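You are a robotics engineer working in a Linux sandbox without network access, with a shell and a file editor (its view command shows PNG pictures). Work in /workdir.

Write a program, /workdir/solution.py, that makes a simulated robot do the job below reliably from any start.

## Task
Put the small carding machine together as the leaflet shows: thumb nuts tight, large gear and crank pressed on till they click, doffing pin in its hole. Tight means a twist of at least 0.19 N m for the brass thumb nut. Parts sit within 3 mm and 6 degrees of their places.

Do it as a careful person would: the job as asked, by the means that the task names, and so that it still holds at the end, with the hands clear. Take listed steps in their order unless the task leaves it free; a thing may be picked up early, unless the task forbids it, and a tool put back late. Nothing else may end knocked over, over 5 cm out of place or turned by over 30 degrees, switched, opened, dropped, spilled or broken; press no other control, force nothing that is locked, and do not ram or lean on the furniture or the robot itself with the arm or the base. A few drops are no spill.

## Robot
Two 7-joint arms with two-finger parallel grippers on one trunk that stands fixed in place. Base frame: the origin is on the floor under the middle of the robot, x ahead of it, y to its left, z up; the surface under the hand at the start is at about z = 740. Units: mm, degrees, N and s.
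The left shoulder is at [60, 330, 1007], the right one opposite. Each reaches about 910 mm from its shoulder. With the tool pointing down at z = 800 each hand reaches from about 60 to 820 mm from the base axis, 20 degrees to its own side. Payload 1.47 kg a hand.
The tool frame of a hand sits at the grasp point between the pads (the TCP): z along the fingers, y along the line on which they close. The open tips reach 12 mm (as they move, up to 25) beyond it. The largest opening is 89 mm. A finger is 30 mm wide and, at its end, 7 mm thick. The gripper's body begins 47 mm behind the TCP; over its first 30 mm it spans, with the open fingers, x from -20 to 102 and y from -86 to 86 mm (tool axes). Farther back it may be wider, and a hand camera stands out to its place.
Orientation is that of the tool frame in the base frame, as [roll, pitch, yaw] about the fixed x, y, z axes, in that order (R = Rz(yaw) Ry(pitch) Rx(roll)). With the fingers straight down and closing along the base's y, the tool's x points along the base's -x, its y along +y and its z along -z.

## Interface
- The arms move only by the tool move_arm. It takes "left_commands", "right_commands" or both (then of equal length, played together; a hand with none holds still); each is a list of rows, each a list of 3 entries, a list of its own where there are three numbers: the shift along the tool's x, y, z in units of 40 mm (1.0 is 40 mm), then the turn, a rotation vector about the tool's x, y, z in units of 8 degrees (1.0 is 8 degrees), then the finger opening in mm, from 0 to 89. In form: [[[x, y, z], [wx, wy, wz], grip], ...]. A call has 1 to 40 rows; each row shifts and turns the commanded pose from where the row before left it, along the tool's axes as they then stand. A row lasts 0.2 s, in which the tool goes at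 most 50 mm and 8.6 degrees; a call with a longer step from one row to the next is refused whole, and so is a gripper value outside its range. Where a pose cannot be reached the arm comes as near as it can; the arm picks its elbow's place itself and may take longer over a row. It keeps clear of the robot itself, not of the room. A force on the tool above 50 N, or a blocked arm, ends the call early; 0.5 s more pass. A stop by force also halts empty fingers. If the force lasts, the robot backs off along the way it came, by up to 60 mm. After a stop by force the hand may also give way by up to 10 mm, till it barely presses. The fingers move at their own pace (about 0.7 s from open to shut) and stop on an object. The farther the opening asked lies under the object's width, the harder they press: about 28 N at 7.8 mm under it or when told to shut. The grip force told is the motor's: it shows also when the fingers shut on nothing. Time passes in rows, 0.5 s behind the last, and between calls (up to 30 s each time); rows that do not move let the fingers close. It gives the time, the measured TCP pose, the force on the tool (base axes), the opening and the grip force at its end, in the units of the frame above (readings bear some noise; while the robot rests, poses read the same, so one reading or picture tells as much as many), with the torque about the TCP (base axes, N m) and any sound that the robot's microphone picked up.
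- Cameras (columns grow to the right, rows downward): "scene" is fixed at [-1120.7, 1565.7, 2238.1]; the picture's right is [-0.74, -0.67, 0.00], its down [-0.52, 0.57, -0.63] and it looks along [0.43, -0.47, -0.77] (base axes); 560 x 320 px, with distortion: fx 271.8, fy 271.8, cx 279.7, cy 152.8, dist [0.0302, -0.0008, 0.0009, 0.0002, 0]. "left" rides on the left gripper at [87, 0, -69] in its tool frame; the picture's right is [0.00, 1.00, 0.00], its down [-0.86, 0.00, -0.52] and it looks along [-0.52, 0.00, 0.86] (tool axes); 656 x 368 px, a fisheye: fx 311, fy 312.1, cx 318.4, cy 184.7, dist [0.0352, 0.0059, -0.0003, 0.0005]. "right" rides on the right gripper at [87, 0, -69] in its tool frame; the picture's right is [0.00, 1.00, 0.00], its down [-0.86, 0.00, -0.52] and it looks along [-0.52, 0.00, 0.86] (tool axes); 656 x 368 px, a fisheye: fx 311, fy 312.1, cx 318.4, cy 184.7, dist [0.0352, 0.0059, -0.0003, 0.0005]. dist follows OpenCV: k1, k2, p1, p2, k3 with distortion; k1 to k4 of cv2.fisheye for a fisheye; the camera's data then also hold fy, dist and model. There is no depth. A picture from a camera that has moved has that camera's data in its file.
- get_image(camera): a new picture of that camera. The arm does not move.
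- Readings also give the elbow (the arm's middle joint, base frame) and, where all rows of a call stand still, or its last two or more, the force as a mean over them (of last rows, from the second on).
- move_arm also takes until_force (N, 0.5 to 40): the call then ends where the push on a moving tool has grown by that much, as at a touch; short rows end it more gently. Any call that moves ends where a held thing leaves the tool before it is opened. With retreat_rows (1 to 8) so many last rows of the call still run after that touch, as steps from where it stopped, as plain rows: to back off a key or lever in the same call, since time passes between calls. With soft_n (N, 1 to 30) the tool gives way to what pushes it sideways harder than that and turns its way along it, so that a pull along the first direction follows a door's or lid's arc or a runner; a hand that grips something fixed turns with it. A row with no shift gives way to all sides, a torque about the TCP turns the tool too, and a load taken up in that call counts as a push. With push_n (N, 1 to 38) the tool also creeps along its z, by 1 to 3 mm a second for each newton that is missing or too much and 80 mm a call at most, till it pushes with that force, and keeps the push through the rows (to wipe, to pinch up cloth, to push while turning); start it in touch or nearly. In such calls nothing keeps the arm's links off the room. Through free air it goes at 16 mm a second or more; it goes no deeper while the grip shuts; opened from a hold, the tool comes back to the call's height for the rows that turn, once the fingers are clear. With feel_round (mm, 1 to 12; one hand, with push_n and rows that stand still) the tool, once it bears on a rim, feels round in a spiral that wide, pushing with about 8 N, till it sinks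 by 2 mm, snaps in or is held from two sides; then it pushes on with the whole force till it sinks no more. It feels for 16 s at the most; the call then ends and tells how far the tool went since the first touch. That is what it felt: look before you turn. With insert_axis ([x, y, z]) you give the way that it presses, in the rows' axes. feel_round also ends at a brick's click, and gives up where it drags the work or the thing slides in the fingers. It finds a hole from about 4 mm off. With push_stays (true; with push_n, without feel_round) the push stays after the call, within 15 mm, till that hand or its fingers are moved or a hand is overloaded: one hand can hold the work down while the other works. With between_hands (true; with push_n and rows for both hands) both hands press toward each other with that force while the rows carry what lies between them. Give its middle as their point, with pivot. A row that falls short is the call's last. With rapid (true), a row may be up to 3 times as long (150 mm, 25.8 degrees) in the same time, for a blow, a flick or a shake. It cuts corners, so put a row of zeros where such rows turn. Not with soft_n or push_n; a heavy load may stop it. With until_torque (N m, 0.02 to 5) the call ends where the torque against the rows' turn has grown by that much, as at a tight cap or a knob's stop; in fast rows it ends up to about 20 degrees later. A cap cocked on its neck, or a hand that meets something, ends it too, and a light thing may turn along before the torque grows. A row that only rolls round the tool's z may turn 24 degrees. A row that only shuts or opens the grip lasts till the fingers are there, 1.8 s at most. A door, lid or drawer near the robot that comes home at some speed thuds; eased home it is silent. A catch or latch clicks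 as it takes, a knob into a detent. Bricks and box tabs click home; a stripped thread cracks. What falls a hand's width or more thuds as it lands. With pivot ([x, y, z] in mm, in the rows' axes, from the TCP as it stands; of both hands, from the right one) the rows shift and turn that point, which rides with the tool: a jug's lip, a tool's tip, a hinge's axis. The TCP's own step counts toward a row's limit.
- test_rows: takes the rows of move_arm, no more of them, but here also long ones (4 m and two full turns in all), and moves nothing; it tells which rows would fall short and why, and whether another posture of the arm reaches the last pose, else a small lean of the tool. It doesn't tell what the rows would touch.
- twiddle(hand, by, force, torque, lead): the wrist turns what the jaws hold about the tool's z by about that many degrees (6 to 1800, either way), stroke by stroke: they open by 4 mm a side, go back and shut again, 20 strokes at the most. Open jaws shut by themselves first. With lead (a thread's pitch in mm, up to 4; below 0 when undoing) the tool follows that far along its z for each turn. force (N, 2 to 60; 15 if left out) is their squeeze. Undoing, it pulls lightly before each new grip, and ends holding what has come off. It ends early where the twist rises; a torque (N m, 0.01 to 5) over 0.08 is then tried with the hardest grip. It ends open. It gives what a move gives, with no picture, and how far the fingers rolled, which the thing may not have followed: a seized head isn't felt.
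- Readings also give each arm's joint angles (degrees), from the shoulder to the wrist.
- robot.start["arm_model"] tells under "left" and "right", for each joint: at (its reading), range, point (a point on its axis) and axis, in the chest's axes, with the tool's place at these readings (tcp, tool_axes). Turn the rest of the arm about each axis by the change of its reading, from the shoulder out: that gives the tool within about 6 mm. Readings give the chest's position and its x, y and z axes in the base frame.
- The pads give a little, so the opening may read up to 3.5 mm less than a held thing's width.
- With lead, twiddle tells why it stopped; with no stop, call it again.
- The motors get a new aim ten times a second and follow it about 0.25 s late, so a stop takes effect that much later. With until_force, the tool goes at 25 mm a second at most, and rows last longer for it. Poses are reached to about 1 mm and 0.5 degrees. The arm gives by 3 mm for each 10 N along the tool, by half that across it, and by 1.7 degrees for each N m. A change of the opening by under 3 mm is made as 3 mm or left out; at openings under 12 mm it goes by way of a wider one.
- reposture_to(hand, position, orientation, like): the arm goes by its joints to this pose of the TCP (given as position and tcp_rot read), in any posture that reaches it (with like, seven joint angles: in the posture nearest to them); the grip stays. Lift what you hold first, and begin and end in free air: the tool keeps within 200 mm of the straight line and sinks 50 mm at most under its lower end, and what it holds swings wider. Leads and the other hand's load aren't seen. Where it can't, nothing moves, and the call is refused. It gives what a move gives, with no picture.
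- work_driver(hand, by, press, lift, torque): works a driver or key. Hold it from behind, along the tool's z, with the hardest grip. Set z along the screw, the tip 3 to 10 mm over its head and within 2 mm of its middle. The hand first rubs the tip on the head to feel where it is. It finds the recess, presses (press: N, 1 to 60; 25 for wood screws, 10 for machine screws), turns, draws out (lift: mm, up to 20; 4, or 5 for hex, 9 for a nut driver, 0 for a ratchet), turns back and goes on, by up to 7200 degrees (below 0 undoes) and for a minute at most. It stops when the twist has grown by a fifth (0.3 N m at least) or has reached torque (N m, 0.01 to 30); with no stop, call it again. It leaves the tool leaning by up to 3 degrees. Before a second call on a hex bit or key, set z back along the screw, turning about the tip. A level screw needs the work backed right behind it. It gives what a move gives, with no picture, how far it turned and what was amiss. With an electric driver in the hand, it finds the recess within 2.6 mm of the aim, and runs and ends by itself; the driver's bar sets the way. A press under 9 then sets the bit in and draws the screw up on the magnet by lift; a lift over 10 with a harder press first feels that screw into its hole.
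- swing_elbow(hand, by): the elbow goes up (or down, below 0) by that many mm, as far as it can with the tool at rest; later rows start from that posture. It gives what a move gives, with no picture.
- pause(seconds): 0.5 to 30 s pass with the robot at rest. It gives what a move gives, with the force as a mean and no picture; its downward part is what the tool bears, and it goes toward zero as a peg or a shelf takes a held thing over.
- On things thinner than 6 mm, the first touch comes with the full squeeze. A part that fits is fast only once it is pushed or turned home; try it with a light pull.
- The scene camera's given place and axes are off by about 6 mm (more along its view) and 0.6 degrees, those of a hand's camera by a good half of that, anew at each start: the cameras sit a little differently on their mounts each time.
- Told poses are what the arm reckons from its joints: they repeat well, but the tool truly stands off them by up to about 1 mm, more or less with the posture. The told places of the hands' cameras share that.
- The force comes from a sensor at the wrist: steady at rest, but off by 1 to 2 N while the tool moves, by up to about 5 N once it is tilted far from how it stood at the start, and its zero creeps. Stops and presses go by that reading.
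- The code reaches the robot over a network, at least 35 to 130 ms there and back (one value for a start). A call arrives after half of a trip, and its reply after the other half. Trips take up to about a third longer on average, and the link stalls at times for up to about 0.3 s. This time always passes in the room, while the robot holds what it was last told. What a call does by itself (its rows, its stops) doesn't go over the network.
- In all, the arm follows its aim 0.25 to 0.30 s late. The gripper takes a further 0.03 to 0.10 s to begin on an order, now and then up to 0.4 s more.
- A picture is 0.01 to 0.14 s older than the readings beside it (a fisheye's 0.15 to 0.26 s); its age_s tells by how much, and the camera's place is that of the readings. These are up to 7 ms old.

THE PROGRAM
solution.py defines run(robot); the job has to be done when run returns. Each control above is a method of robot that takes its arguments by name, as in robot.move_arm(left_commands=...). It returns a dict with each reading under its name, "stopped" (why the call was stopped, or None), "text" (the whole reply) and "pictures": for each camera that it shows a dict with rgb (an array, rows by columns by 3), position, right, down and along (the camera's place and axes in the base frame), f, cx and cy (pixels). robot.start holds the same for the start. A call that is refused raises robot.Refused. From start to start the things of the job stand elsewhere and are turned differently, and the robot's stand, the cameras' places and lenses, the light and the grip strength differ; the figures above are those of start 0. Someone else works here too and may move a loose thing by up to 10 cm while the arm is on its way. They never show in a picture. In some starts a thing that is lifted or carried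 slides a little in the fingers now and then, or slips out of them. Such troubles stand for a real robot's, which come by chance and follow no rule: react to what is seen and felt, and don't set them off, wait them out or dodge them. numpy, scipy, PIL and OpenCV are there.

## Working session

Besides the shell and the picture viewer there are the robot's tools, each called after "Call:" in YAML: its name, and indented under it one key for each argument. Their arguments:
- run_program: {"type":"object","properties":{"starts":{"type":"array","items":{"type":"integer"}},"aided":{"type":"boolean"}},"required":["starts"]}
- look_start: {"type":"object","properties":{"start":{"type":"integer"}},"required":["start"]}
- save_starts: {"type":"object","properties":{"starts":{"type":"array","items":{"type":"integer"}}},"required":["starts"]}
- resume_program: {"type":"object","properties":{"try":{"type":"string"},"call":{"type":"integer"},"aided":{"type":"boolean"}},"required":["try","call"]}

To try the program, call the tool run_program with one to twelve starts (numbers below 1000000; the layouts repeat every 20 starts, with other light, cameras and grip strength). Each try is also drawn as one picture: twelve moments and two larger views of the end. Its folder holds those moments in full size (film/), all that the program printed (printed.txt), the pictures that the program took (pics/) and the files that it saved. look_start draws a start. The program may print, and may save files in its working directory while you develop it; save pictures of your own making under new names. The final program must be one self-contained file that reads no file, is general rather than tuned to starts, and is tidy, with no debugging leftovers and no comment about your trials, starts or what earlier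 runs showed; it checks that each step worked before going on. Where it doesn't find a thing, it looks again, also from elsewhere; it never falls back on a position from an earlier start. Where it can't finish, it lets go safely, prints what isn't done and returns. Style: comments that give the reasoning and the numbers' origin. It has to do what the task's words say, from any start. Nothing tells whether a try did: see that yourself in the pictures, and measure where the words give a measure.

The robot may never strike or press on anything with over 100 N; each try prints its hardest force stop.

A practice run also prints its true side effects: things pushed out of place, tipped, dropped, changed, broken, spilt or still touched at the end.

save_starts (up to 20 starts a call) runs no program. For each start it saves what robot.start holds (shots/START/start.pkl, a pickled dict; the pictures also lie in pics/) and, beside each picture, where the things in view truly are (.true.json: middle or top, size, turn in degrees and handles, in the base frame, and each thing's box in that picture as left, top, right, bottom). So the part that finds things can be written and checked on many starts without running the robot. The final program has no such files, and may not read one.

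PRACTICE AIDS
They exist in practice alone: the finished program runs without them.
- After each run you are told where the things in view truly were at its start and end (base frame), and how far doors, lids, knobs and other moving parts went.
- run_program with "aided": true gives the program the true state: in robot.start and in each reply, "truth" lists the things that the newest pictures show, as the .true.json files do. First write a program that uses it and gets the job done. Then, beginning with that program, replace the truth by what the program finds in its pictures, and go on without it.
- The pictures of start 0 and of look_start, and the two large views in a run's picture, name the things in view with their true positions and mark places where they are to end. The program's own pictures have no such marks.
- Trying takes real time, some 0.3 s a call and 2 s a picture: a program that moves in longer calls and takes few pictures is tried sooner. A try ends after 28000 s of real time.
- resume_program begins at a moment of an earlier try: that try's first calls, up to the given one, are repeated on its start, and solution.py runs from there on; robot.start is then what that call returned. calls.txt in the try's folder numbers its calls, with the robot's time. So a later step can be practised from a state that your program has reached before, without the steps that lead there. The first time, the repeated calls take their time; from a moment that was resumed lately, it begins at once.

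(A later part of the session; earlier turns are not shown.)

```bash
cd /workdir; wc -l dev/*.py; cat dev/x.py; for f in e6 e7 e8; do echo "#### $f"; cat dev/$f.py; done
```

```text
   57 dev/armx.py
   40 dev/ba.py
   43 dev/base.py
   13 dev/build.py
   27 dev/cam.py
   46 dev/debug.py
   26 dev/e1.py
   20 dev/e2.py
   22 dev/e3.py
   15 dev/e4.py
   14 dev/e5.py
   26 dev/e6.py
   20 dev/e7.py
   31 dev/e8.py
  101 dev/lib.py
   22 dev/s1.py
   22 dev/s2.py
   62 dev/x.py
  607 total
class J:
    def __init__(s,robot):
        s.robot=robot=_Spy(robot); s.left,s.right=Arm(robot,'left'),Arm(robot,'right'); _JOB.append(s)
        if _STATE: restore(s); return
        s.left.mount,s.right.mount=nudge([0.09,2.92,-8.32,.24,-.09,.42]),nudge([-.78,3.16,-6.25,.09,-.01,-.09])
        st=standing; lying=lambda x,y,z,h: st(x,y,z,h)@turn(Y,90)
        s.things=[Thing(*a) for a in [('frame',FRAME,st(493.7,-56.5,740,-18.5)),('ltray',TRAY,st(480.6,314.9,740)),('rtray',TRAY,st(497.9,-362.4,740,8.5)),('rack',RACK,st(470.9,244.1,746)),
          ('b0',BLOCK,st(422.8,262.9,746,-9.7)),('b1',BLOCK,st(395.7,320.1,746,-89.6)),('b2',BLOCK,st(360.9,261,746,-138.6)),('b3',BLOCK,st(341,422,746,12)),
          ('n0',NUT,st(342.6,316.9,746)),('n1',NUT,st(342.7,366.8,746)),('n2',NUT,st(383,192,752.5)),('n3',NUT,st(300,270,743)),
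          ('p0',POST,st(470.9,244.1,760)),('p1',POST,st(470.9,280.2,760)),('r0',RAIL,st(510.5,375.2,753)),('r1',RAIL,st(510.5,419.2,753)),
          ('brush',BRUSH,st(567.7,329.3,747,-90)),('pan',PAN,st(590.1,244.3,746,-90)),('pin',PIN,st(470.5,208.4,745)),
          ('drum',DRUM,lying(586.2,-409.7,799.4,188.8)),('roller',ROLLER,lying(567.4,-285.7,767.9,188.8)),
          ('lg',LARGE_GEAR,st(393.3,-319.3,746)),('sg',SMALL_GEAR,st(425.7,-420.9,746)),('crank',CRANK,st(370.3,-422.2,746,-81.5))]]
    def __getitem__(s,n): return [t for t in s.things if t.name==n][0]
    def others(s,*ts): return [t for t in s.things if t not in ts]
    def clear(s,A,G,w,*skip):
        h=hand_shape(round(w)); return min(clearance(h,G,s.others(A.held,*skip)),apply(G,h.corners)[:,2].min()-TABLE)
    def travel(s,A,T,z=950,step=45,spin=8):
        up=lambda P: moved(P,Z*max(0,z-P[2,3]))
        A.go(up(A.T),up(T),T,step=step,spin=spin)
    def park(s,A): s.travel(A,down(330,450*A.outward,1000,180))
    def pick_best(s,A,Gs,w,*skip):
        def cost(G):
            c=s.clear(A,G,w,*skip); tw=abs(A.split(G)[5]); return -min(c,4)*10+max(0,tw-140)*2+tw*0.01
        G=min(Gs,key=cost); log('grasp',G,'clear',s.clear(A,G,w,*skip),'twist',A.split(G)[5]); return G
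    def refit(s,t,pics,slack=(4,4,.3,.2,.2,5)):
        near=[o for o in s.others(t) if o.name!='hand' and np.linalg.norm(o.middle-t.middle)<o.shape.radius+t.shape.radius+80]
        T,sd=fit(t.shape,t.T,pics,np.array(slack,float),others=near); log('refit',t.name,T,'moved',T[:3,3]-t.T[:3,3],rotation_vector(T@inverse(t.T)),'sd',sd,'agree',agreement(t.shape,T,pics,near)); t.T=T
    def inhand(s,A,p,slack=(2,.3,1,.5,3,.5)):
        t=A.held; T,sd=fit(t.shape,t.T,[p],np.array(slack,float),pivot=A.T@shift(0,0,18)); D=inverse(A.T)@T@inverse(A.hold)
        log('inhand',t.name,apply(D,[0,0,18])-[0,0,18],rotation_vector(D),'sd',sd,'agree',agreement(t.shape,T,[p])); t.T=T; A.hold=inverse(A.T)@T
    def pick(s,A,t,grasps,w,lift=60,close=0,step=10,slack=(4,4,.3,.2,.2,5)):
        G=s.pick_best(A,[t.T@g for g in grasps],w); g=inverse(t.T)@G
        A.grip=w; s.travel(A,G@shift(0,0,-60)); s.refit(t,[A.look()],slack); G=t.T@g
        A.go(G@shift(0,0,-25),step=20)
        if A.creep(G,6,4): raise Trouble('touch')
        A.jaws(close); A.held,A.hold=t,inverse(A.T)@t.T
        A.go(moved(A.T,Z*lift),step=step); A.rest()
    def release(s,A,w,back=50):
        t=A.held; A.held=None; A.jaws(w); A.go(A.T@shift(0,0,-back),step=15); return t
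    def place(s,A,locals_,above,w,feel=3,push=10,slack=(2,.3,1,.5,3,.5),step=45,spin=8,z=950):
        F=s['frame']; t=A.held
        local=min(locals_,key=lambda S: abs(A.split(F.T@S@inverse(A.hold))[5])); S=F.T@local
        log('seat clear',s.clear(A,S@inverse(A.hold),w))
        s.travel(A,moved(S,Z*(above+30))@inverse(A.hold),z=z,step=step,spin=spin); p=A.look(); s.inhand(A,p,slack); S=F.T@local
        A.go(moved(S,Z*(above+6))@inverse(A.hold),step=8); A.look()
        hit=A.creep(moved(S,-Z*2)@inverse(A.hold),4,2); log('at',apply(inverse(F.T),t.T[:3,3])-local[:3,3])
        if feel and t.T[2,3]>S[2,3]+2:
            A.play(A.still(3),push_n=push,feel_round=feel); log('at',apply(inverse(F.T),t.T[:3,3])-local[:3,3])
        return S
    def check(s,A,t,S):
        s.refit(t,[A.look()],(2,2,2,3,3,3)); log('rel',inverse(S)@t.T)
    def frame_fit(s,A):
        F=s['frame']; P=[]
        for a in (90,-90):
            s.travel(A,F.T@down(0,0,215,a),z=960); P.append(A.look())
        s.refit(F,P,(4,4,.01,.01,.01,2)); s.carry()
    def carry(s):
        F=s['frame']
        for t in s.things:
            if getattr(t,'seat',None) is not None: t.T=F.T@t.seat
    def rel(s,t,local): D=inverse(s['frame'].T@local)@t.T; return np.r_[D[:3,3],rotation_vector(D)]
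#### e6
def run(robot):
    j=J(robot); L,R=j.left,j.right; F=j['frame']
    for n,(x,y) in zip(('b0','b1','b2','b3'),[(-19,61),(-19,-61),(60,61),(60,-61)]): j[n].seat=standing(x,y,62.2)
    j['pan'].seat=shift(-97,0,50.2); j['roller'].seat=shift(-19,0,78)@turn(X,90); j['drum'].seat=shift(60,0,78)@turn(X,90); j.carry()
    try:
        j.travel(R,down(380,-330,1000,180)); L.grip=89
        j.frame_fit(L)
        for n,y in (('r0',-61),('r1',61)):
            t=j[n]; j.pick(L,t,[down(-27,0,6+24.9,180)],30)
            local=standing(20.5,y,84.3); S=F.T@local; H=lambda h: moved(S,Z*h)@inverse(L.hold)
            j.travel(L,H(50)); j.inhand(L,L.look(),(2,.3,.5,.3,2,.3)); L.go(H(26),step=5); L.look(); log('rel',j.rel(t,local))
            L.go(H(24),step=1); log('rel',j.rel(t,local))
            hit=L.creep(H(11),3,1); log('rel',j.rel(t,local)); L.look()
            for k in range(3):
                if t.T[2,3]<S[2,3]+12.5: break
                goals=[moved(L.T,[r*np.cos(a),r*np.sin(a),0])@turn(Z,0.4*np.sin(a*0.77)) for a,r in zip(np.arange(1,17)*np.pi/4,np.linspace(.4,1.2+k*.5,16))]
                L.play(L.rows(goals+[L.T],5,5),push_n=3); log('rel',j.rel(t,local))
            j.release(L,23); t.T=S; j.check(L,t,S); t.seat=local; j.carry(); checkpoint(j,n)
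        for n,y in (('p0',-61),('p1',61)):
            t=j[n]; j.pick(L,t,[down(0,0,46+24.9,a) for a in range(0,360,30)],24)
            S=j.place(L,[standing(60,y,85.8,a) for a in range(0,360,30)],11,22,feel=2,push=8,slack=(2,.3,.5,.5,2,.01)); j.release(L,22); j.check(L,t,S); t.seat=standing(60,y,85.8); checkpoint(j,n)
        t=j['brush']; j.pick(L,t,[down(0,0,14+24.9,a) for a in (90,-90)],34)
        S=j.place(L,[standing(60,0,132.8,a) for a in (0,180)],10,30,feel=2,push=8); j.release(L,30); j.check(L,t,S); t.seat=standing(60,0,132.8); checkpoint(j,'brush')
        t=j['pin']; j.pick(L,t,[down(0,0,90+24.9,a) for a in range(0,360,30)],30,lift=50,slack=(4,4,.5,3,3,.01))
        S=j.place(L,[standing(-143,61,84.3-45,a) for a in range(0,360,30)],45,28,feel=2,push=6,slack=(2,.3,.5,1,3,.01),z=1030); j.release(L,28); j.check(L,t,S); checkpoint(j,'pin')
    except Trouble as e: log('TROUBLE',e); L.look(); R.look()
#### e7
def run(robot):
    j=J(robot); L,R=j.left,j.right; F=j['frame']
    try:
        L.grip=50; tau=10
        for n,x,y,tipz,dia,length in (('sg',60,-75,11.4,21.2,33),('lg',-19,-75,12,25.4,18),('crank',60,-93,4,23.6,15)):
            t=j[n]
            B=F.T@down(x,88,66+22.5,-90); log('brace clear',j.clear(L,B,50)); j.travel(L,moved(B,Z*60)); L.go(B,step=10); L.creep(moved(B,-F.T[:3,1]*8),3,1)
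            g=lambda a: standing(0,0,tipz,a)@DOWN@turn(Y,-tau)@shift(0,0,-24.8)
            j.pick(R,t,[g(a) for a in (range(0,360,15) if n!='crank' else (0,))],dia+12,lift=70)
            gx=inverse(R.hold)[:3,0]; a=heading(-gx)
            local=pose((x,y,78),np.array([(0,0,-1),(1,0,0),(0,-1,0)]).T)@turn(Z,-a); S=F.T@local
            H=lambda h: S@shift(0,0,h)@inverse(R.hold)
            log('seat clear',j.clear(R,H(0),dia+8))
            j.travel(R,moved(H(length+40),Z*60),z=930); R.go(H(length+25),step=15); j.inhand(R,R.look(),(2,.3,.5,.5,2,.5)); R.go(H(length+6),step=4); R.look(); log('rel',j.rel(t,local))
            R.creep(H(0),3,1); log('rel',j.rel(t,local))
            axis=(R.T[:3,:3].T@-S[:3,2]).tolist()
            R.play(R.still(3),push_n=12 if n=='sg' else 36,feel_round=3,insert_axis=axis); log('rel',j.rel(t,local),'left force',R.reply['left_ft_force']); R.look()
            j.release(R,dia+8,30); R.look(); R.go(moved(R.T,Z*80),step=20); R.look(); t.seat=local
            L.go(moved(L.T,F.T[:3,1]*6)); L.go(moved(L.T,Z*80)); checkpoint(j,n)
    except Trouble as e: log('TROUBLE',e); L.look(); R.look()
#### e8
def run(robot):
    j=J(robot); L,R=j.left,j.right; F=j['frame']
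    try:
        j.travel(R,down(420,-330,1000,180)); L.grip=89; j.frame_fit(L)
        L.grip=50; tau=10
        for n,x,y,tipz,dia,length in (('crank',60,-93,4,23.6,15),):
            t=j[n]
            B=F.T@down(x,95,66+22.5,-90); j.travel(L,moved(B,Z*60)); L.go(B,step=10); L.creep(moved(B,-F.T[:3,1]*14),3,1)
            g=lambda a: standing(0,0,tipz,a)@DOWN@turn(Y,-tau)@shift(0,0,-24.8)
            j.pick(R,t,[g(0)],dia+12,lift=70)
            local=pose((x,y,78),np.array([(0,0,-1),(1,0,0),(0,-1,0)]).T); S=F.T@local
            H=lambda h: S@shift(0,0,h)@inverse(R.hold)
            j.travel(R,moved(H(length+40),Z*60),z=930); R.go(H(length+25),step=15); p=R.look(); j.inhand(R,p,(2,.3,.5,.5,2,.5)); j.refit(F,[p],(2,2,2,.01,.01,.5)); S=F.T@local; R.go(H(length+6),step=4); R.look(); log('rel',j.rel(t,local))
            R.creep(H(0),3,1); log('rel',j.rel(t,local))
            axis=(R.T[:3,:3].T@-S[:3,2]).round(3).tolist()
            R.play(R.still(3),push_n=36,feel_round=3,insert_axis=axis); log('rel',j.rel(t,local),'left force',R.reply['left_ft_force']); R.look()
            j.release(R,dia+8,45); R.look(); R.go(moved(R.T,Z*100),step=20); R.look(); t.seat=local
            L.go(moved(L.T,F.T[:3,1]*8)); L.go(moved(L.T,Z*80)); checkpoint(j,n)
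        j.travel(R,down(420,-330,1000,180)); L.grip=89; F.T[2,3]=740; j.frame_fit(L)
        for n,x,y in (('n1',140,-61),):
            t=j[n]; j.pick(L,t,[down(0,0,8+24.8,a) for a in range(0,360,30)],36)
            S=j.place(L,[standing(x,y,96.3,a) for a in range(0,360,30)],9,34,feel=0,slack=(2,.3,.5,.01,.01,.01)); L.held=None; checkpoint(j,n+' on')
            for k in range(4):
                L.read(j.robot.twiddle(hand='left',by=1800,lead=1.0,torque=0.25))
                if L.reply['stopped']: break
            log(L.reply['text'][-200:],list(L.reply))
            L.grip=38; L.go(S@down(0,0,8+24.8,heading(-(inverse(S)@L.T)[:3,0])+60*np.sign(L.split(L.T)[5])*-1)); L.jaws(0); L.rest()
            for k in range(5): L.play([[[0,0,0],[0,0,0.5/8],0]]+L.still(2))
            L.play([[[0,0,0],[0,0,1/8],0]]*20,until_torque=0.1); L.rest()
            L.jaws(38); L.go(L.T@shift(0,0,-50),step=15); t.T=S; j.check(L,t,S); checkpoint(j,n)
    except Trouble as e: log('TROUBLE',e); L.look(); R.look()
```

```bash
cd /workdir; cat dev/s2.py; ls runs/016_start14 runs/016_start14/film runs/004_start0/pics; cat tmp/cal.py; tail -30 runs/016_start14/log.txt | cut -c1-330
```

```text
def run(robot):
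    truth=robot.start['truth']; truth=truth['things'] if isinstance(truth,dict) else truth
    _pk.dump(truth,open('truth.pkl','wb'))
    get=lambda n:[t for t in truth if n in t['name']][0]
    robot=_Spy(robot); L,R=Arm(robot,'left'),Arm(robot,'right')
    pan,drum,fr=get('pan'),get('drum'),get('frame')
    lt=standing(*pan['centre'][:2],740,pan['yaw']+90)@shift(-110.4,70.6,0)
    rt=standing(*drum['centre'][:2],740,drum['yaw']+90)@shift(-64,58.5,0)
    def view(A,T):
        try: A.go(T); A.look()
        except Trouble as e: log('TROUBLE',e)
    for A in (L,R):
        try: A.straighten(down(400,300*A.outward,1130,180))
        except robot.Refused as e: log('TROUBLE',e)
    for A,tray in ((R,rt),(L,lt)):
        s=A.outward
        for x,y,yaw in ((380,250,45),(480,130,90),(620,240,180),(480,330,270),(380,300,315)): view(A,down(x,y*s,1130,yaw*s))
        c=fr['centre']
        view(A,down(c[0]-30,c[1]+70*s,1010,270*s))
        at=lambda x,y,yaw,z=950: down(*apply(tray,[x,y*s,0])[:2],z,yaw*s)
        for v in ((-30,40,270),(50,0,180),(-30,-70,90),(-70,-20,40)): view(A,at(*v))
        A.go(moved(A.T,Z*100)); A.go(down(360,330*s,1100,180))
runs/004_start0/pics:
000_left.json
000_left.png
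000_right.json
000_right.png
000_scene.json
000_scene.png
005_left.json
005_left.png
007_left.json
007_left.png
009_left.json
009_left.png
011_left.json
011_left.png
013_left.json
013_left.png
016_left.json
016_left.png
018_left.json
018_left.png
020_left.json
020_left.png
022_left.json
022_left.png
025_left.json
025_left.png
027_left.json
027_left.png
029_left.json
029_left.png
031_left.json
031_left.png
033_left.json
033_left.png
036_left.json
036_left.png

runs/016_start14:
calls.txt
film
film.png
log.txt
pics
pics.stream
printed.txt
solution.py
state_275.pkl
state_293.pkl
state_309.pkl

runs/016_start14/film:
00_376s.png
01_396s.png
02_418s.png
03_442s.png
04_466s.png
05_493s.png
06_528s.png
07_558s.png
08_636s.png
09_695s.png
10_732s.png
11_743s.png
exec(open('dev/lib.py').read())
import time
res={}
for i in range(20):
    L,R,tr=dataset(i); th=truth_things(tr); by={t.name:t for t in th}; res[i]={}
    F0=by['frame'].T.copy()
    for P,tray in ((L,by['ltray']),(R,by['rtray'])):
        t=time.time(); by['frame'].T=F0.copy()
        for x in (tray,by['frame']): x.T=fit(x.shape,x.T,P,np.array([5,5,.01,.01,.01,2]))
        for k in range(2): m=calibrate(P,[tray,by['frame']],th,1 if k==0 else 0)
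        res[i][P[0].side]=m
        print(i,P[0].side[0],m[:3,3],rotation_vector(m),'agree',np.round([agreement(x.shape,x.T,P,[o for o in th if o is not x]) for x in (tray,by['frame'])],2),'frame',by['frame'].T[:2,3]-F0[:2,3],round(time.time()-t,1))
    res[i]['things']=[(t.name,t.T) for t in th]
pickle.dump(res,open('tmp/cal.pkl','wb'))
  #291 t572 l move_ left_co=5 [596.9,1.9,883.8] [179.6,0.3,-26.6] F [-0.7,0.2,-0.3] M [-0.01,-0.11,0.0] w 26.5 28.3 q7 27 el [308,311,1171]
  #292 image left P12
  #293 t575 l move_ left_co=10 until_f=4 [597.2,2.5,874.1] [179.6,0.3,-26.6] F [-1.2,-0.2,0.2] M [0.01,-0.16,-0.01] w 26.5 27.7 q7 27 el [310,313,1168] STOP 7 (left hand): touch
at [-0.37,0.08,5.47]
== CHECKPOINT 293 n1 on
  #294 t636 l twidd by=1800 lead=1.0 torque=0.25 [596.9,2.2,871.0] [179.6,-0.7,142.6] F [-0.3,0.1,0.6] M [0.0,-0.05,0.0] w 39.8 0.1 q7 -154 el [343,339,1098] fingers rolled: 1090.0 strokes: 7
  #295 t695 l twidd by=1800 lead=1.0 torque=0.25 [597.0,2.3,868.9] [179.0,-0.6,142.1] F [-0.6,-0.1,1.1] M [0.02,-0.09,0.0] w 39.8 0.1 q7 -155 el [343,339,1098] fingers rolled: 900.0 strokes: 6
  #296 t726 l twidd by=1800 lead=1.0 torque=0.25 [597.0,2.1,868.2] [-179.5,1.1,-52.2] F [-0.6,0.3,0.3] M [-0.01,-0.09,0.0] w 40.2 0.1 q7 7 el [328,326,1136] fingers rolled: 184.0 strokes: 4 stopped: the twist at the wrist rose to the torque asked for
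93.9]
chest position: [-0.1,-0.1,1007.0]
chest axes: [[1.0,0.0,0.0],[0.0,1.0,0.0],[0.0,0.0,1.0]]
fingers rolled: 184.0
strokes: 4
stopped: the twist at the wrist rose to the torque asked for ['stopped','text','t','left_position','left_tcp_rot','left_ft_force','left_mean force','left_wrist_torque','left_width','left_grip_force','left_joint angles','left_elbow','right_position','right_tcp_rot','right_ft_force','right_mean force','right_wrist_torque','right_w
  #297 t729 l move_ left_co=9 [596.4,2.9,869.2] [-179.8,-0.3,7.4] F [-0.8,0.2,0.2] M [-0.02,-0.12,0.0] w 36.7 0.1 q7 65 el [319,324,1153]
  #298 t730 l move_ left_co=2 [596.4,2.4,869.1] [-179.9,-0.3,7.3] F [-0.4,-1.2,0.2] M [0.15,-0.09,0.06] w 25.7 27.6 q7 65 el [319,324,1153]
  #299 t731 l pause seconds=0.5 [596.4,2.5,869.1] [-179.9,-0.3,7.3] F [-0.2,-2.1,0.4] M [0.16,-0.11,0.06] w 25.7 27.9 q7 65 el [319,324,1153]
  #300 t732 l move_ left_co=3 [596.4,2.5,869.0] [-179.9,-0.3,7.3] F [-0.7,-0.7,0.3] M [-0.23,-0.12,0.0] w 25.7 27.8 q7 65 el [319,324,1153]
  #301 t734 l move_ left_co=3 [596.4,2.5,869.0] [-180.0,-0.3,7.1] F [-1.6,0.2,0.4] M [-0.14,-0.12,0.21] w 25.7 27.9 q7 65 el [319,324,1153]
  #302 t735 l move_ left_co=3 [596.5,2.5,869.0] [-180.0,-0.3,6.4] F [0.0,-0.6,0.4] M [-0.16,-0.17,0.19] w 25.7 27.7 q7 64 el [319,325,1153]
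  #303 t736 l move_ left_co=3 [596.5,2.5,869.0] [-180.0,-0.3,6.2] F [0.1,-1.4,0.3] M [0.16,-0.13,0.16] w 25.7 27.3 q7 64 el [320,325,1153]
  #304 t737 l move_ left_co=3 [596.6,2.5,869.0] [-180.0,-0.3,5.5] F [-1.3,1.0,0.7] M [-0.14,-0.06,0.26] w 25.7 27.8 q7 63 el [320,325,1152]
  #305 t738 l move_ left_co=20 until_t=0.1 [596.7,2.5,869.0] [-180.0,-0.3,4.1] F [-0.4,0.2,0.4] M [-0.04,-0.07,-0.06] w 25.7 28.2 q7 62 el [320,325,1152] STOP 3 (left hand): the torque grew by the amount asked; the commanded pose is now the measured one
  #306 t740 l pause seconds=0.5 [596.6,2.5,869.0] [180.0,-0.3,4.3] F [-1.4,1.0,0.8] M [-0.11,-0.03,0.02] w 25.7 28.5 q7 62 el [320,325,1152]
  #307 t741 l move_ left_co=2 [596.7,2.5,868.9] [180.0,-0.3,4.3] F [-0.6,0.1,0.3] M [0.0,-0.09,0.0] w 37.8 0.1 q7 62 el [320,325,1152]
  #308 t742 l move_ left_co=5 [596.3,2.6,919.2] [180.0,-0.3,4.3] F [-0.5,0.5,0.3] M [-0.05,-0.07,0.0] w 37.8 0.1 q7 60 el [311,321,1166]
  #309 image left P13
refit n1 <[597.5,2.8,838.0] hx-26.7 z[0.039,-0.009,0.999]> moved [0.83,0.05,1.71] [0.51,2.24,-0.0] sd [0.5,0.14,0.81,1.14,1.1,3.0] agree 0.83
rel <[0.7,0.4,1.7] hx-0.0 z[0.039,0.01,0.999]>
== CHECKPOINT 309 n1
```

View /workdir/runs/016_start14/film.png

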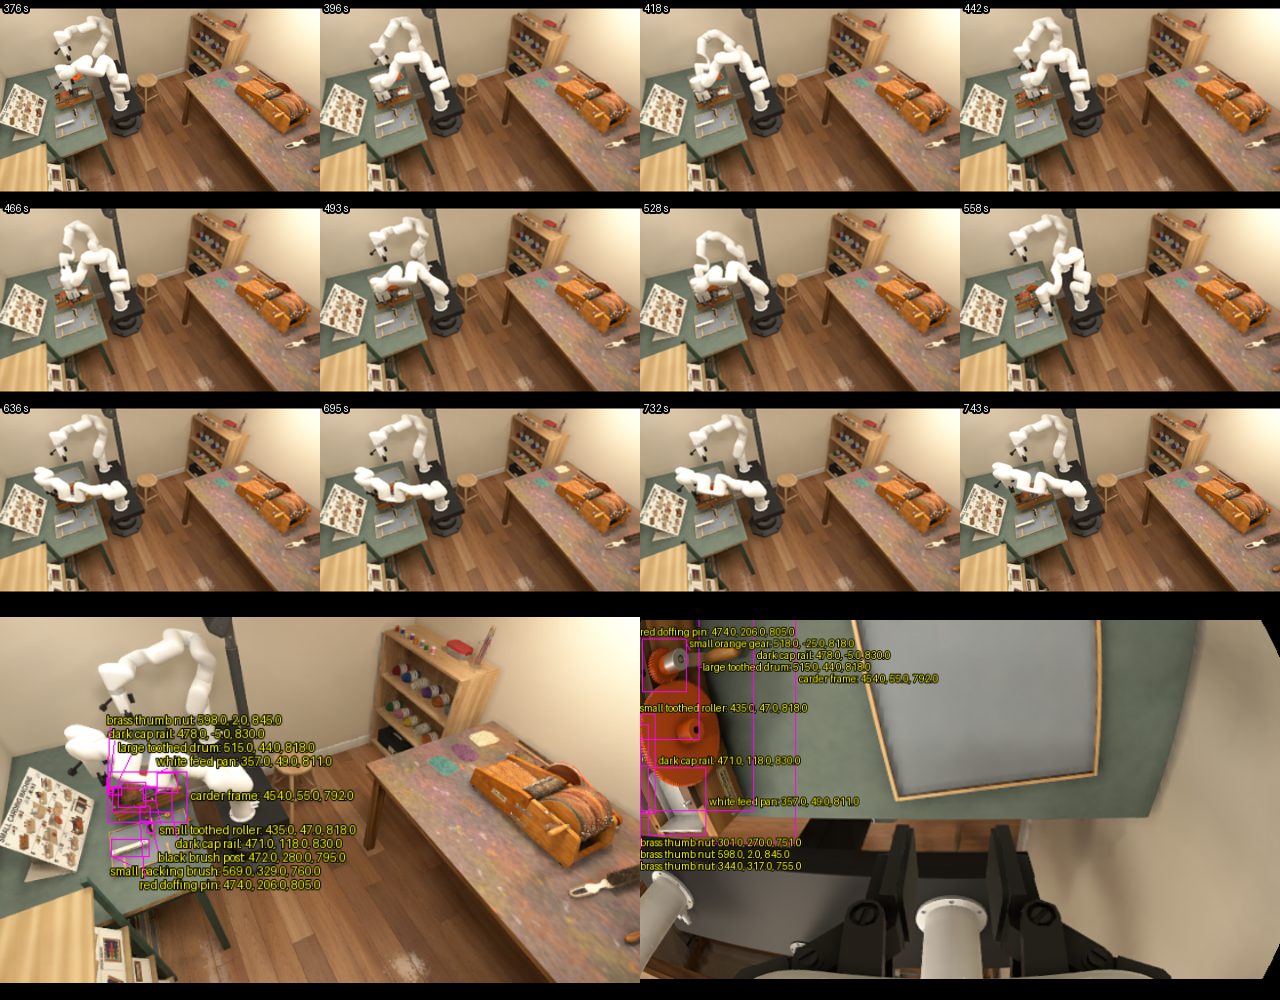

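```bash
cd /workdir; head -48 runs/016_start14/log.txt | cut -c1-300; echo; cat runs/016_start14/printed.txt | head; cat runs/015_start14/log.txt | cut -c1-290 | head -70
```

```text
  #245 t473 r move_ right_c=19 [420.3,-329.5,1000.9] [179.8,-0.1,0.0] F [-0.9,-0.5,0.0] M [0.09,-0.13,-0.01] w 32.8 0.1 q7 -18 el [8,-221,1279]
  #246 t479 l move_ left_co=27 [450.7,44.4,954.4] [179.5,0.0,-88.8] F [-0.3,0.0,0.6] M [0.01,-0.05,0.0] w 88.9 0.0 q7 -46 el [142,320,1293]
  #247 image left P0
  #248 t485 l move_ left_co=26 [450.7,44.1,955.1] [179.8,0.0,91.3] F [-0.6,0.3,0.4] M [-0.04,-0.08,0.0] w 88.9 0.0 q7 134 el [135,314,1295]
  #249 image left P1
refit frame <[452.0,49.5,740.0] hx1.5 z[0.0,0.0,1.0]> moved [0.68,5.8,-0.0] [0.0,0.0,0.16] sd [0.09,0.06,0.01,0.01,0.01,0.03] agree 0.64
  #250 t488 l move_ left_co=7 [509.7,146.2,888.1] [179.8,0.0,91.3] F [-0.7,0.2,0.8] M [-0.02,-0.11,0.0] w 49.9 0.1 q7 127 el [173,354,1281]
  #251 t490 l move_ left_co=7 [509.0,145.7,827.9] [-179.7,-0.2,91.6] F [-0.6,0.2,0.2] M [-0.03,-0.08,0.0] w 49.9 0.1 q7 133 el [209,364,1263]
  #252 t493 l move_ left_co=15 until_f=3 [509.7,135.9,828.5] [179.8,0.0,91.5] F [-0.3,0.7,0.4] M [-0.02,-0.04,-0.02] w 49.9 0.1 q7 134 el [212,362,1261] STOP 13 (left hand): touch
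grasp <[369.7,-417.9,774.4] hx98.5 z[0.026,-0.172,-0.985]> clear 2.27 twist 114.35
  #253 t497 r move_ right_c=18 [368.1,-407.5,833.6] [-179.9,10.0,98.4] F [-0.5,-0.2,0.0] M [0.06,-0.1,0.01] w 35.9 0.0 q7 -105 el [28,-284,1299]
  #254 image right P2
refit crank <[370.5,-421.6,746.1] hx-81.5 z[0.001,0.001,1.0]> moved [0.23,0.64,0.14] [-0.05,0.03,-0.03] sd [0.09,0.27,0.25,0.19,0.17,0.21] agree 0.56
  #255 t499 r move_ right_c=3 [369.2,-412.7,799.2] [-179.9,10.0,98.3] F [-0.5,-0.6,-0.1] M [0.11,-0.09,0.03] w 35.9 0.0 q7 -100 el [64,-304,1303]
  #256 t501 r move_ right_c=8 until_f=6 [370.0,-417.6,774.2] [-179.9,10.0,98.8] F [-0.4,-0.3,0.4] M [0.08,-0.07,0.01] w 35.9 0.1 q7 -92 el [93,-326,1303]
  #257 t502 r move_ right_c=2 [369.9,-417.6,774.2] [-179.9,10.0,98.8] F [-0.4,-0.5,0.3] M [0.09,-0.07,0.02] w 24.2 27.9 q7 -92 el [93,-326,1303]
  #258 t504 r move_ right_c=9 [370.0,-417.1,844.9] [-180.0,10.0,98.8] F [-0.9,-0.5,-0.4] M [0.13,-0.14,0.02] w 24.2 27.9 q7 -108 el [23,-279,1298]
  #259 t506 r pause seconds=0.5 [369.9,-417.0,844.7] [-179.9,10.0,98.8] F [-0.7,-0.4,-0.5] M [0.1,-0.12,0.02] w 24.2 27.8 q7 -108 el [23,-280,1298]
  #260 t510 r move_ right_c=17 [516.2,-124.8,881.7] [177.7,-79.8,93.9] F [-0.9,0.2,0.1] M [-0.05,0.03,-0.22] w 24.2 27.5 q7 -148 el [239,-370,1242]
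  #261 t511 r move_ right_c=6 [516.5,-110.3,822.3] [177.8,-79.8,93.8] F [-0.9,-0.4,0.3] M [-0.07,0.02,-0.22] w 24.2 28.0 q7 -154 el [274,-372,1209]
  #262 image right P3
inhand crank [1.84,0.43,0.32] [0.04,-0.09,0.32] sd [0.39,0.16,0.42,0.41,0.55,0.24] agree 0.47
refit frame <[453.9,48.1,740.2] hx1.0 z[0.0,0.0,1.0]> moved [1.86,-1.41,0.22] [-0.0,0.0,-0.51] sd [0.18,0.21,0.15,0.01,0.01,0.09] agree 0.59
  #263 t513 r move_ right_c=6 [516.4,-93.5,820.4] [176.6,-80.2,94.3] F [-0.7,0.4,0.2] M [-0.07,0.03,-0.2] w 24.2 27.5 q7 -155 el [277,-368,1208]
  #264 image right P4
rel [-0.03,0.59,20.93,0.1,0.08,-0.05]
  #265 t518 r move_ right_c=22 until_f=3 [515.9,-72.9,820.9] [176.7,-80.2,94.3] F [-0.8,-0.6,0.4] M [-0.03,0.03,-0.25] w 24.2 27.8 q7 -155 el [278,-361,1207] STOP 22 (right hand): touch
rel [-0.53,0.39,0.32,0.0,0.08,-0.06]
  #266 t528 r move_ right_c=3 push_n=36 feel_ro=3 insert_=[0.17,0.001,0.985] [519.2,-51.3,821.0] [177.1,-79.4,95.2] F [-1.9,-1.5,0.2] M [0.03,0.01,-0.27] w 23.8 27.6 q7 -154 el [282,-352,1204] the right tool went since the first touch: [3.0,21.4,0.1] heard: snap STOP 3 (right hand): it sank and bear
rel [-0.23,3.41,-21.19,-1.29,-0.73,-0.08] left force [-1.2,2.0,1.0]
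  #267 image right P5
  #268 t530 r move_ right_c=2 [519.5,-51.6,821.2] [177.1,-79.4,95.1] F [0.0,-0.6,0.8] M [-0.04,0.03,-0.28] w 31.2 0.0 q7 -154 el [282,-352,1204]
  #269 t531 r move_ right_c=4 [520.9,-95.4,829.6] [177.1,-79.4,95.2] F [-1.0,0.4,0.4] M [-0.03,0.02,-0.24] w 31.2 0.1 q7 -153 el [273,-367,1211]
  #270 image right P6
  #271 t533 r move_ right_c=7 [521.3,-95.6,929.8] [177.1,-79.4,95.2] F [-0.9,0.2,0.3] M [-0.02,0.03,-0.23] w 31.2 0.0 q7 -142 el [216,-357,1259]
  #272 image right P7
  #273 t534 l move_ left_co=2 [510.1,151.9,827.0] [179.9,-0.4,92.7] F [-0.4,0.1,0.2] M [0.0,-0.06,-0.01] w 49.9 0.1 q7 134 el [207,365,1263]
  #274 t535 l move_ left_co=2 [510.2,144.6,828.4] [-179.8,0.0,91.9] F [-0.7,2.6,1.0] M [0.02,-0.03,0.06] w 49.9 0.0 q7 134 el [210,365,1262]
  #275 t536 l move_ left_co=3 [509.3,143.0,908.6] [179.8,0.1,91.5] F [-0.4,0.4,0.2] M [-0.04,-0.07,0.0] w 49.9 0.1 q7 125 el [162,348,1286]
== CHECKPOINT 275 crank
  #276 t541 r move_ right_c=20 [419.9,-329.5,1000.9] [180.0,0.0,-0.2] F [-0.1,-0.2,0.2] M [0.06,-0.01,-0.01] w 31.2 0.0 q7 -9 el [-1,-278,1294]
  #277 t547 l move_ left_co=27 [453.6,48.8,955.5] [-180.0,-0.1,-89.1] F [-0.5,0.2,0.4] M [-0.01,-0.08,0.0] w 88.9 0.0 q7 -26 el [220,403,1247]
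  #278 image left P8
  #279 t553 l move_ left_co=26 [454.1,48.6,954.6] [-179.8,-0.2,90.9] F [-0.4,0.0,0.3] M [0.02,-0.06,0.0] w 88.9 0.0 q7 133 el [139,317,1294]
  #280 image left P9
refit frame <[453.3,55.5,740.0] hx3.3 z[0.0,0.0,1.0]> moved [-0.58,7.46,-0.0] [0.0,0.0,2.33] sd [0.09,0.06,0.01,0.01,0.01,0.03] agree 0.63
grasp <[342.7,366.8,778.8] hx-0.0 z[-0.0,0.0,-1.0]> clear 5.52 twist -7.42
  #281 t558 l move_ left_co=19 [340.8,366.2,837.9] [179.9,-0.2,0.0] F [-0.5,0.4,0.3] M [-0.05,-0.09,0.0] w 35.9 0.0 q7 -27 el [-1,234,1282]

brace clear 3.2
  #194 t380 l move_ left_co=16 [509.3,133.5,888.5] [-180.0,0.0,91.2] F [-0.5,0.0,0.2] M [0.0,-0.07,0.0] w 49.9 0.0 q7 96 el [115,200,1269]
  #195 t382 l move_ left_co=8 [509.4,132.2,827.8] [-180.0,0.0,91.2] F [-0.5,-0.3,0.0] M [0.04,-0.08,0.0] w 49.9 0.0 q7 90 el [131,171,1248]
  #196 t384 l move_ left_co=9 until_f=3 [509.6,129.7,828.5] [-180.0,0.0,91.6] F [-0.6,0.6,0.6] M [0.03,-0.09,-0.02] w 49.9 0.1 q7 91 el [131,170,1248] STOP 6 (left hand): touch
grasp <[430.0,-420.9,781.8] hx-0.0 z[-0.174,0.0,-0.985]> clear 1.98 twist 13.8
  #197 t387 r move_ right_c=8 [440.5,-420.4,841.5] [179.9,10.1,0.0] F [-0.3,0.6,0.6] M [-0.07,-0.06,0.01] w 33.1 0.1 q7 -9 el [126,-353,1296]
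  #198 image right P0
refit sg <[426.0,-420.7,746.1] hx-0.0 z[0.001,0.0,1.0]> moved [0.29,0.2,0.14] [-0.02,0.04,-0.0] sd [0.23,0.1,0.27,0.19,0.19,5.0] agree 0.65
  #199 t389 r move_ right_c=3 [435.0,-421.8,806.0] [179.9,10.0,0.0] F [-0.4,0.3,0.2] M [-0.03,-0.06,0.01] w 33.1 0.0 q7 -7 el [141,-366,1291]
  #200 t391 r move_ right_c=8 until_f=6 [430.0,-419.8,781.5] [179.9,10.0,0.0] F [-0.9,0.0,0.3] M [0.01,-0.15,0.01] w 33.1 0.1 q7 -5 el [153,-375,1286]
  #201 t392 r move_ right_c=2 [430.1,-419.8,781.7] [179.9,10.0,0.0] F [-0.7,0.3,0.9] M [-0.02,-0.12,0.01] w 21.4 28.3 q7 -5 el [153,-375,1286]
  #202 t395 r move_ right_c=9 [429.9,-420.2,851.5] [179.9,10.0,0.0] F [-0.7,-0.3,0.4] M [0.06,-0.12,-0.01] w 21.4 27.7 q7 -11 el [112,-342,1300]
  #203 t396 r pause seconds=0.5 [429.7,-420.1,851.2] [179.9,10.0,0.0] F [-0.7,-0.1,0.5] M [0.03,-0.12,-0.01] w 21.4 27.7 q7 -11 el [112,-342,1300]
seat clear 9.81
  #204 t401 r move_ right_c=22 [515.0,-139.4,883.2] [179.9,-80.0,91.5] F [-1.2,0.5,0.3] M [-0.08,0.02,-0.26] w 21.4 28.0 q7 -146 el [232,-416,1235]
  #205 t403 r move_ right_c=6 [514.1,-122.6,822.3] [-179.5,-80.1,90.6] F [-0.7,0.5,0.1] M [-0.04,0.04,-0.2] w 21.4 27.9 q7 -152 el [267,-424,1199]
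  #206 image right P1
inhand sg [1.17,0.24,0.12] [0.0,0.76,-0.01] sd [0.27,0.1,0.35,0.45,0.77,0.5] agree 0.69
  #207 t405 r move_ right_c=6 [514.0,-105.0,821.5] [179.4,-79.4,91.7] F [-0.9,0.4,0.3] M [-0.07,0.03,-0.23] w 21.4 27.9 q7 -152 el [270,-418,1199]
  #208 image right P2
rel [0.39,-0.39,39.23,-0.13,-0.12,0.11]
  #209 t407 r move_ right_c=40 until_f=3 [513.9,-100.7,821.1] [179.5,-79.5,91.7] F [-1.1,-0.3,0.6] M [-0.08,0.02,-0.23] w 21.4 28.2 q7 -152 el [271,-416,1199] STOP 8 (right hand): touch
rel [0.05,-0.32,34.93,-0.04,-0.22,0.09]
  #210 t417 r move_ right_c=3 push_n=12 feel_ro=3 insert_=[0.1822054932972536,-0.0020798445281503116,0.983258273526871] [515.8,-66.7,823.4] [179.6,-78.9,91.5] F [-1.1,-1.1,0.0] M [0.01,0.02,-0.24] w 21.4 28.0 q7 -152 el [276,-404,1198] the right tool went since the first touch: [1.3,34.0,2
rel [1.98,-3.07,1.01,-0.14,0.38,0.08] left force [-1.0,0.8,0.3]
  #211 image right P3
  #212 t418 r move_ right_c=2 [515.9,-66.7,823.3] [179.6,-78.9,91.5] F [-1.2,0.3,-0.2] M [0.03,0.01,-0.28] w 28.9 0.1 q7 -152 el [276,-404,1198]
  #213 t419 r move_ right_c=4 [516.4,-95.9,829.0] [179.7,-78.9,91.5] F [-0.8,0.1,0.1] M [0.0,0.03,-0.21] w 28.9 0.0 q7 -151 el [267,-412,1204]
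  #214 image right P4
  #215 t421 r move_ right_c=6 [516.4,-95.7,908.7] [179.7,-78.9,91.4] F [-0.8,0.4,0.6] M [-0.08,0.03,-0.21] w 28.9 0.2 q7 -143 el [221,-395,1249]
  #216 image right P5
  #217 t422 l move_ left_co=2 [509.4,136.0,828.4] [-180.0,0.0,91.7] F [-0.6,0.1,0.2] M [0.0,-0.1,0.0] w 49.9 0.1 q7 90 el [131,173,1249]
  #218 t424 l move_ left_co=3 [509.1,136.1,908.8] [-180.0,0.0,91.7] F [-0.4,0.3,0.2] M [-0.03,-0.07,0.0] w 49.9 0.1 q7 98 el [110,210,1275]
== CHECKPOINT 218 sg
brace clear 3.2
  #219 t425 l move_ left_co=6 [430.8,131.0,888.5] [-179.9,0.0,91.3] F [-0.5,0.3,0.4] M [-0.03,-0.08,0.0] w 49.9 0.1 q7 101 el [52,230,1287]
  #220 t428 l move_ left_co=8 [429.8,131.6,827.5] [-179.9,0.0,91.3] F [-1.0,0.1,0.4] M [-0.01,-0.15,0.0] w 49.9 0.0 q7 100 el [83,220,1282]
  #221 t430 l move_ left_co=10 until_f=3 [431.2,127.8,828.1] [-179.9,0.0,91.3] F [-0.3,0.6,0.3] M [-0.01,-0.08,0.02] w 49.9 0.2 q7 100 el [83,217,1282] STOP 7 (left hand): touch
grasp <[397.6,-319.3,782.4] hx-0.0 z[-0.174,0.0,-0.985]> clear 2.16 twist -1.82
  #222 t435 r move_ right_c=22 [408.0,-319.4,841.7] [-179.8,9.9,-0.1] F [-0.8,-0.2,0.3] M [0.05,-0.13,0.0] w 37.4 0.1 q7 -3 el [90,-307,1302]
  #223 image right P6
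refit lg <[394.3,-319.3,746.6] hx-0.0 z[0.001,0.0,1.0]> moved [1.01,0.03,0.62] [-0.02,0.06,-0.02] sd [0.11,0.09,0.18,0.15,0.15,5.0] agree 0.68
  #224 t436 r move_ right_c=3 [402.9,-318.8,807.2] [179.8,10.3,-0.1] F [-0.6,-0.4,0.1] M [0.09,-0.11,-0.02] w 37.4 0.0 q7 2 el [113,-328,1300]
  #225 t438 r move_ right_c=8 until_f=6 [398.1,-320.0,783.4] [-179.8,10.1,0.0] F [-0.8,-0.3,0.2] M [0.06,-0.13,0.0] w 37.4 0.0 q7 4 el [128,-344,1296]
  #226 t440 r move_ right_c=2 [398.1,-320.0,783.4] [-179.7,10.1,0.0] F [-0.7,-0.4,0.3] M [0.08,-0.13,-0.01] w 25.7 27.8 q7 4 el [128,-344,1296]
  #227 t442 r move_ right_c=9 [398.7,-320.0,853.2] [-179.8,10.0,0.0] F [-0.6,0.0,-0.6] M [0.03,-0.12,0.0] w 25.7 27.8 q7 -6 el [74,-290,1302]
  #228 t443 r pause seconds=0.5 [398.6,-320.0,853.0] [-179.8,10.0,0.0] F [-0.7,-0.2,-0.7] M [0.05,-0.13,0.0] w 25.7 27.9 q7 -6 el [74,-290,1302]
seat clear 10.0
  #229 t448 r move_ right_c=22 [435.7,-126.1,880.5] [-178.8,-79.8,90.8] F [-1.0,0.5,-0.8] M [-0.09,0.03,-0.24] w 25.7 27.6 q7 -154 el [195,-379,1268]
  #230 t450 r move_ right_c=6 [437.1,-112.7,821.7] [179.0,-79.6,92.5] F [-1.0,0.1,-0.8] M [-0.08,0.02,-0.23] w 25.7 28.1 q7 -161 el [240,-393,1235]
  #231 image right P7
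inhand lg [0.37,1.46,0.69] [-0.02,0.28,-0.04] sd [0.08,0.08,0.13,0.16,0.17,0.49] agree 0.66
  #232 t452 r move_ right_c=6 [434.9,-93.2,822.2] [-179.7,-80.2,91.2] F [-0.7,0.4,-0.4] M [-0.14,0.02,-0.19] w 25.7 27.4 q7 -162 el [244,-389,1234]
  #233 image right P8
rel [0.94,-0.18,23.91,-0.17,-0.52,0.05]
  #234 t454 r move_ right_c=25 until_f=3 [435.5,-89.1,821.4] [-179.8,-80.2,91.3] F [-0.9,-0.6,-0.2] M [-0.13,0.02,-0.25] w 25.7 27.9 q7 -162 el [245,-387,1233] STOP 8 (right hand): touch
rel [0.14,-0.87,19.83,-0.16,-0.52,0.07]
  #235 t461 r move_ right_c=3 push_n=36 feel_ro=3 insert_=[0.17018324055296752,0.0029591355182823588,0.9854079907083536] [437.8,-62.2,823.8] [-174.6,-79.0,86.4] F [-1.1,-1.5,-0.6] M [0.06,0.04,-0.19] w 25.7 27.9 q7 -160 el [247,-376,1234] the right tool went since the first touch: [1.5,26.
rel [1.77,-3.59,-6.94,0.05,0.64,-0.92] left force [0.0,1.1,0.4]
  #236 image right P9
  #237 t462 r move_ right_c=2 [437.9,-62.0,823.9] [-174.7,-79.0,86.7] F [-1.1,-0.1,0.3] M [-0.02,0.02,-0.25] w 32.8 0.0 q7 -160 el [247,-376,1234]
  #238 t463 r move_ right_c=3 [438.9,-91.4,829.7] [-174.8,-79.0,86.6] F [-0.8,0.1,0.5] M [-0.04,0.04,-0.22] w 32.8 0.0 q7 -159 el [237,-383,1240]
  #239 image right P10
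  #240 t465 r move_ right_c=6 [438.8,-90.8,909.5] [-174.9,-79.0,86.6] F [-0.9,0.0,0.1] M [0.01,0.02,-0.23] w 32.8 0.0 q7 -149 el [174,-358,1281]
  #241 image right P11
  #242 t466 l move_ left_co=2 [431.3,140.0,827.6] [-179.7,-0.3,91.4] F [-0.6,0.1,0.5] M [-0.01,-0.08,0.0] w 49.9 0.0 q7 100 el [84,222,1283]
  #243 t467 l move_ left_co=2 [430.6,134.1,827.5] [-179.8,-0.3,91.5] F [-0.5,0.2,0.4] M [-0.03,-0.08,-0.01] w 49.9 0.1 q7 100 el [83,219,1282]
  #244 t468 l move_ left_co=3 [430.6,133.7,908.6] [179.7,0.0,91.5] F [0.0,0.1,0.1] M [0.01,0.0,0.0] w 49.9 0.1 q7 101 el [41,232,1287]
== CHECKPOINT 244 lg
brace clear 3.2
```

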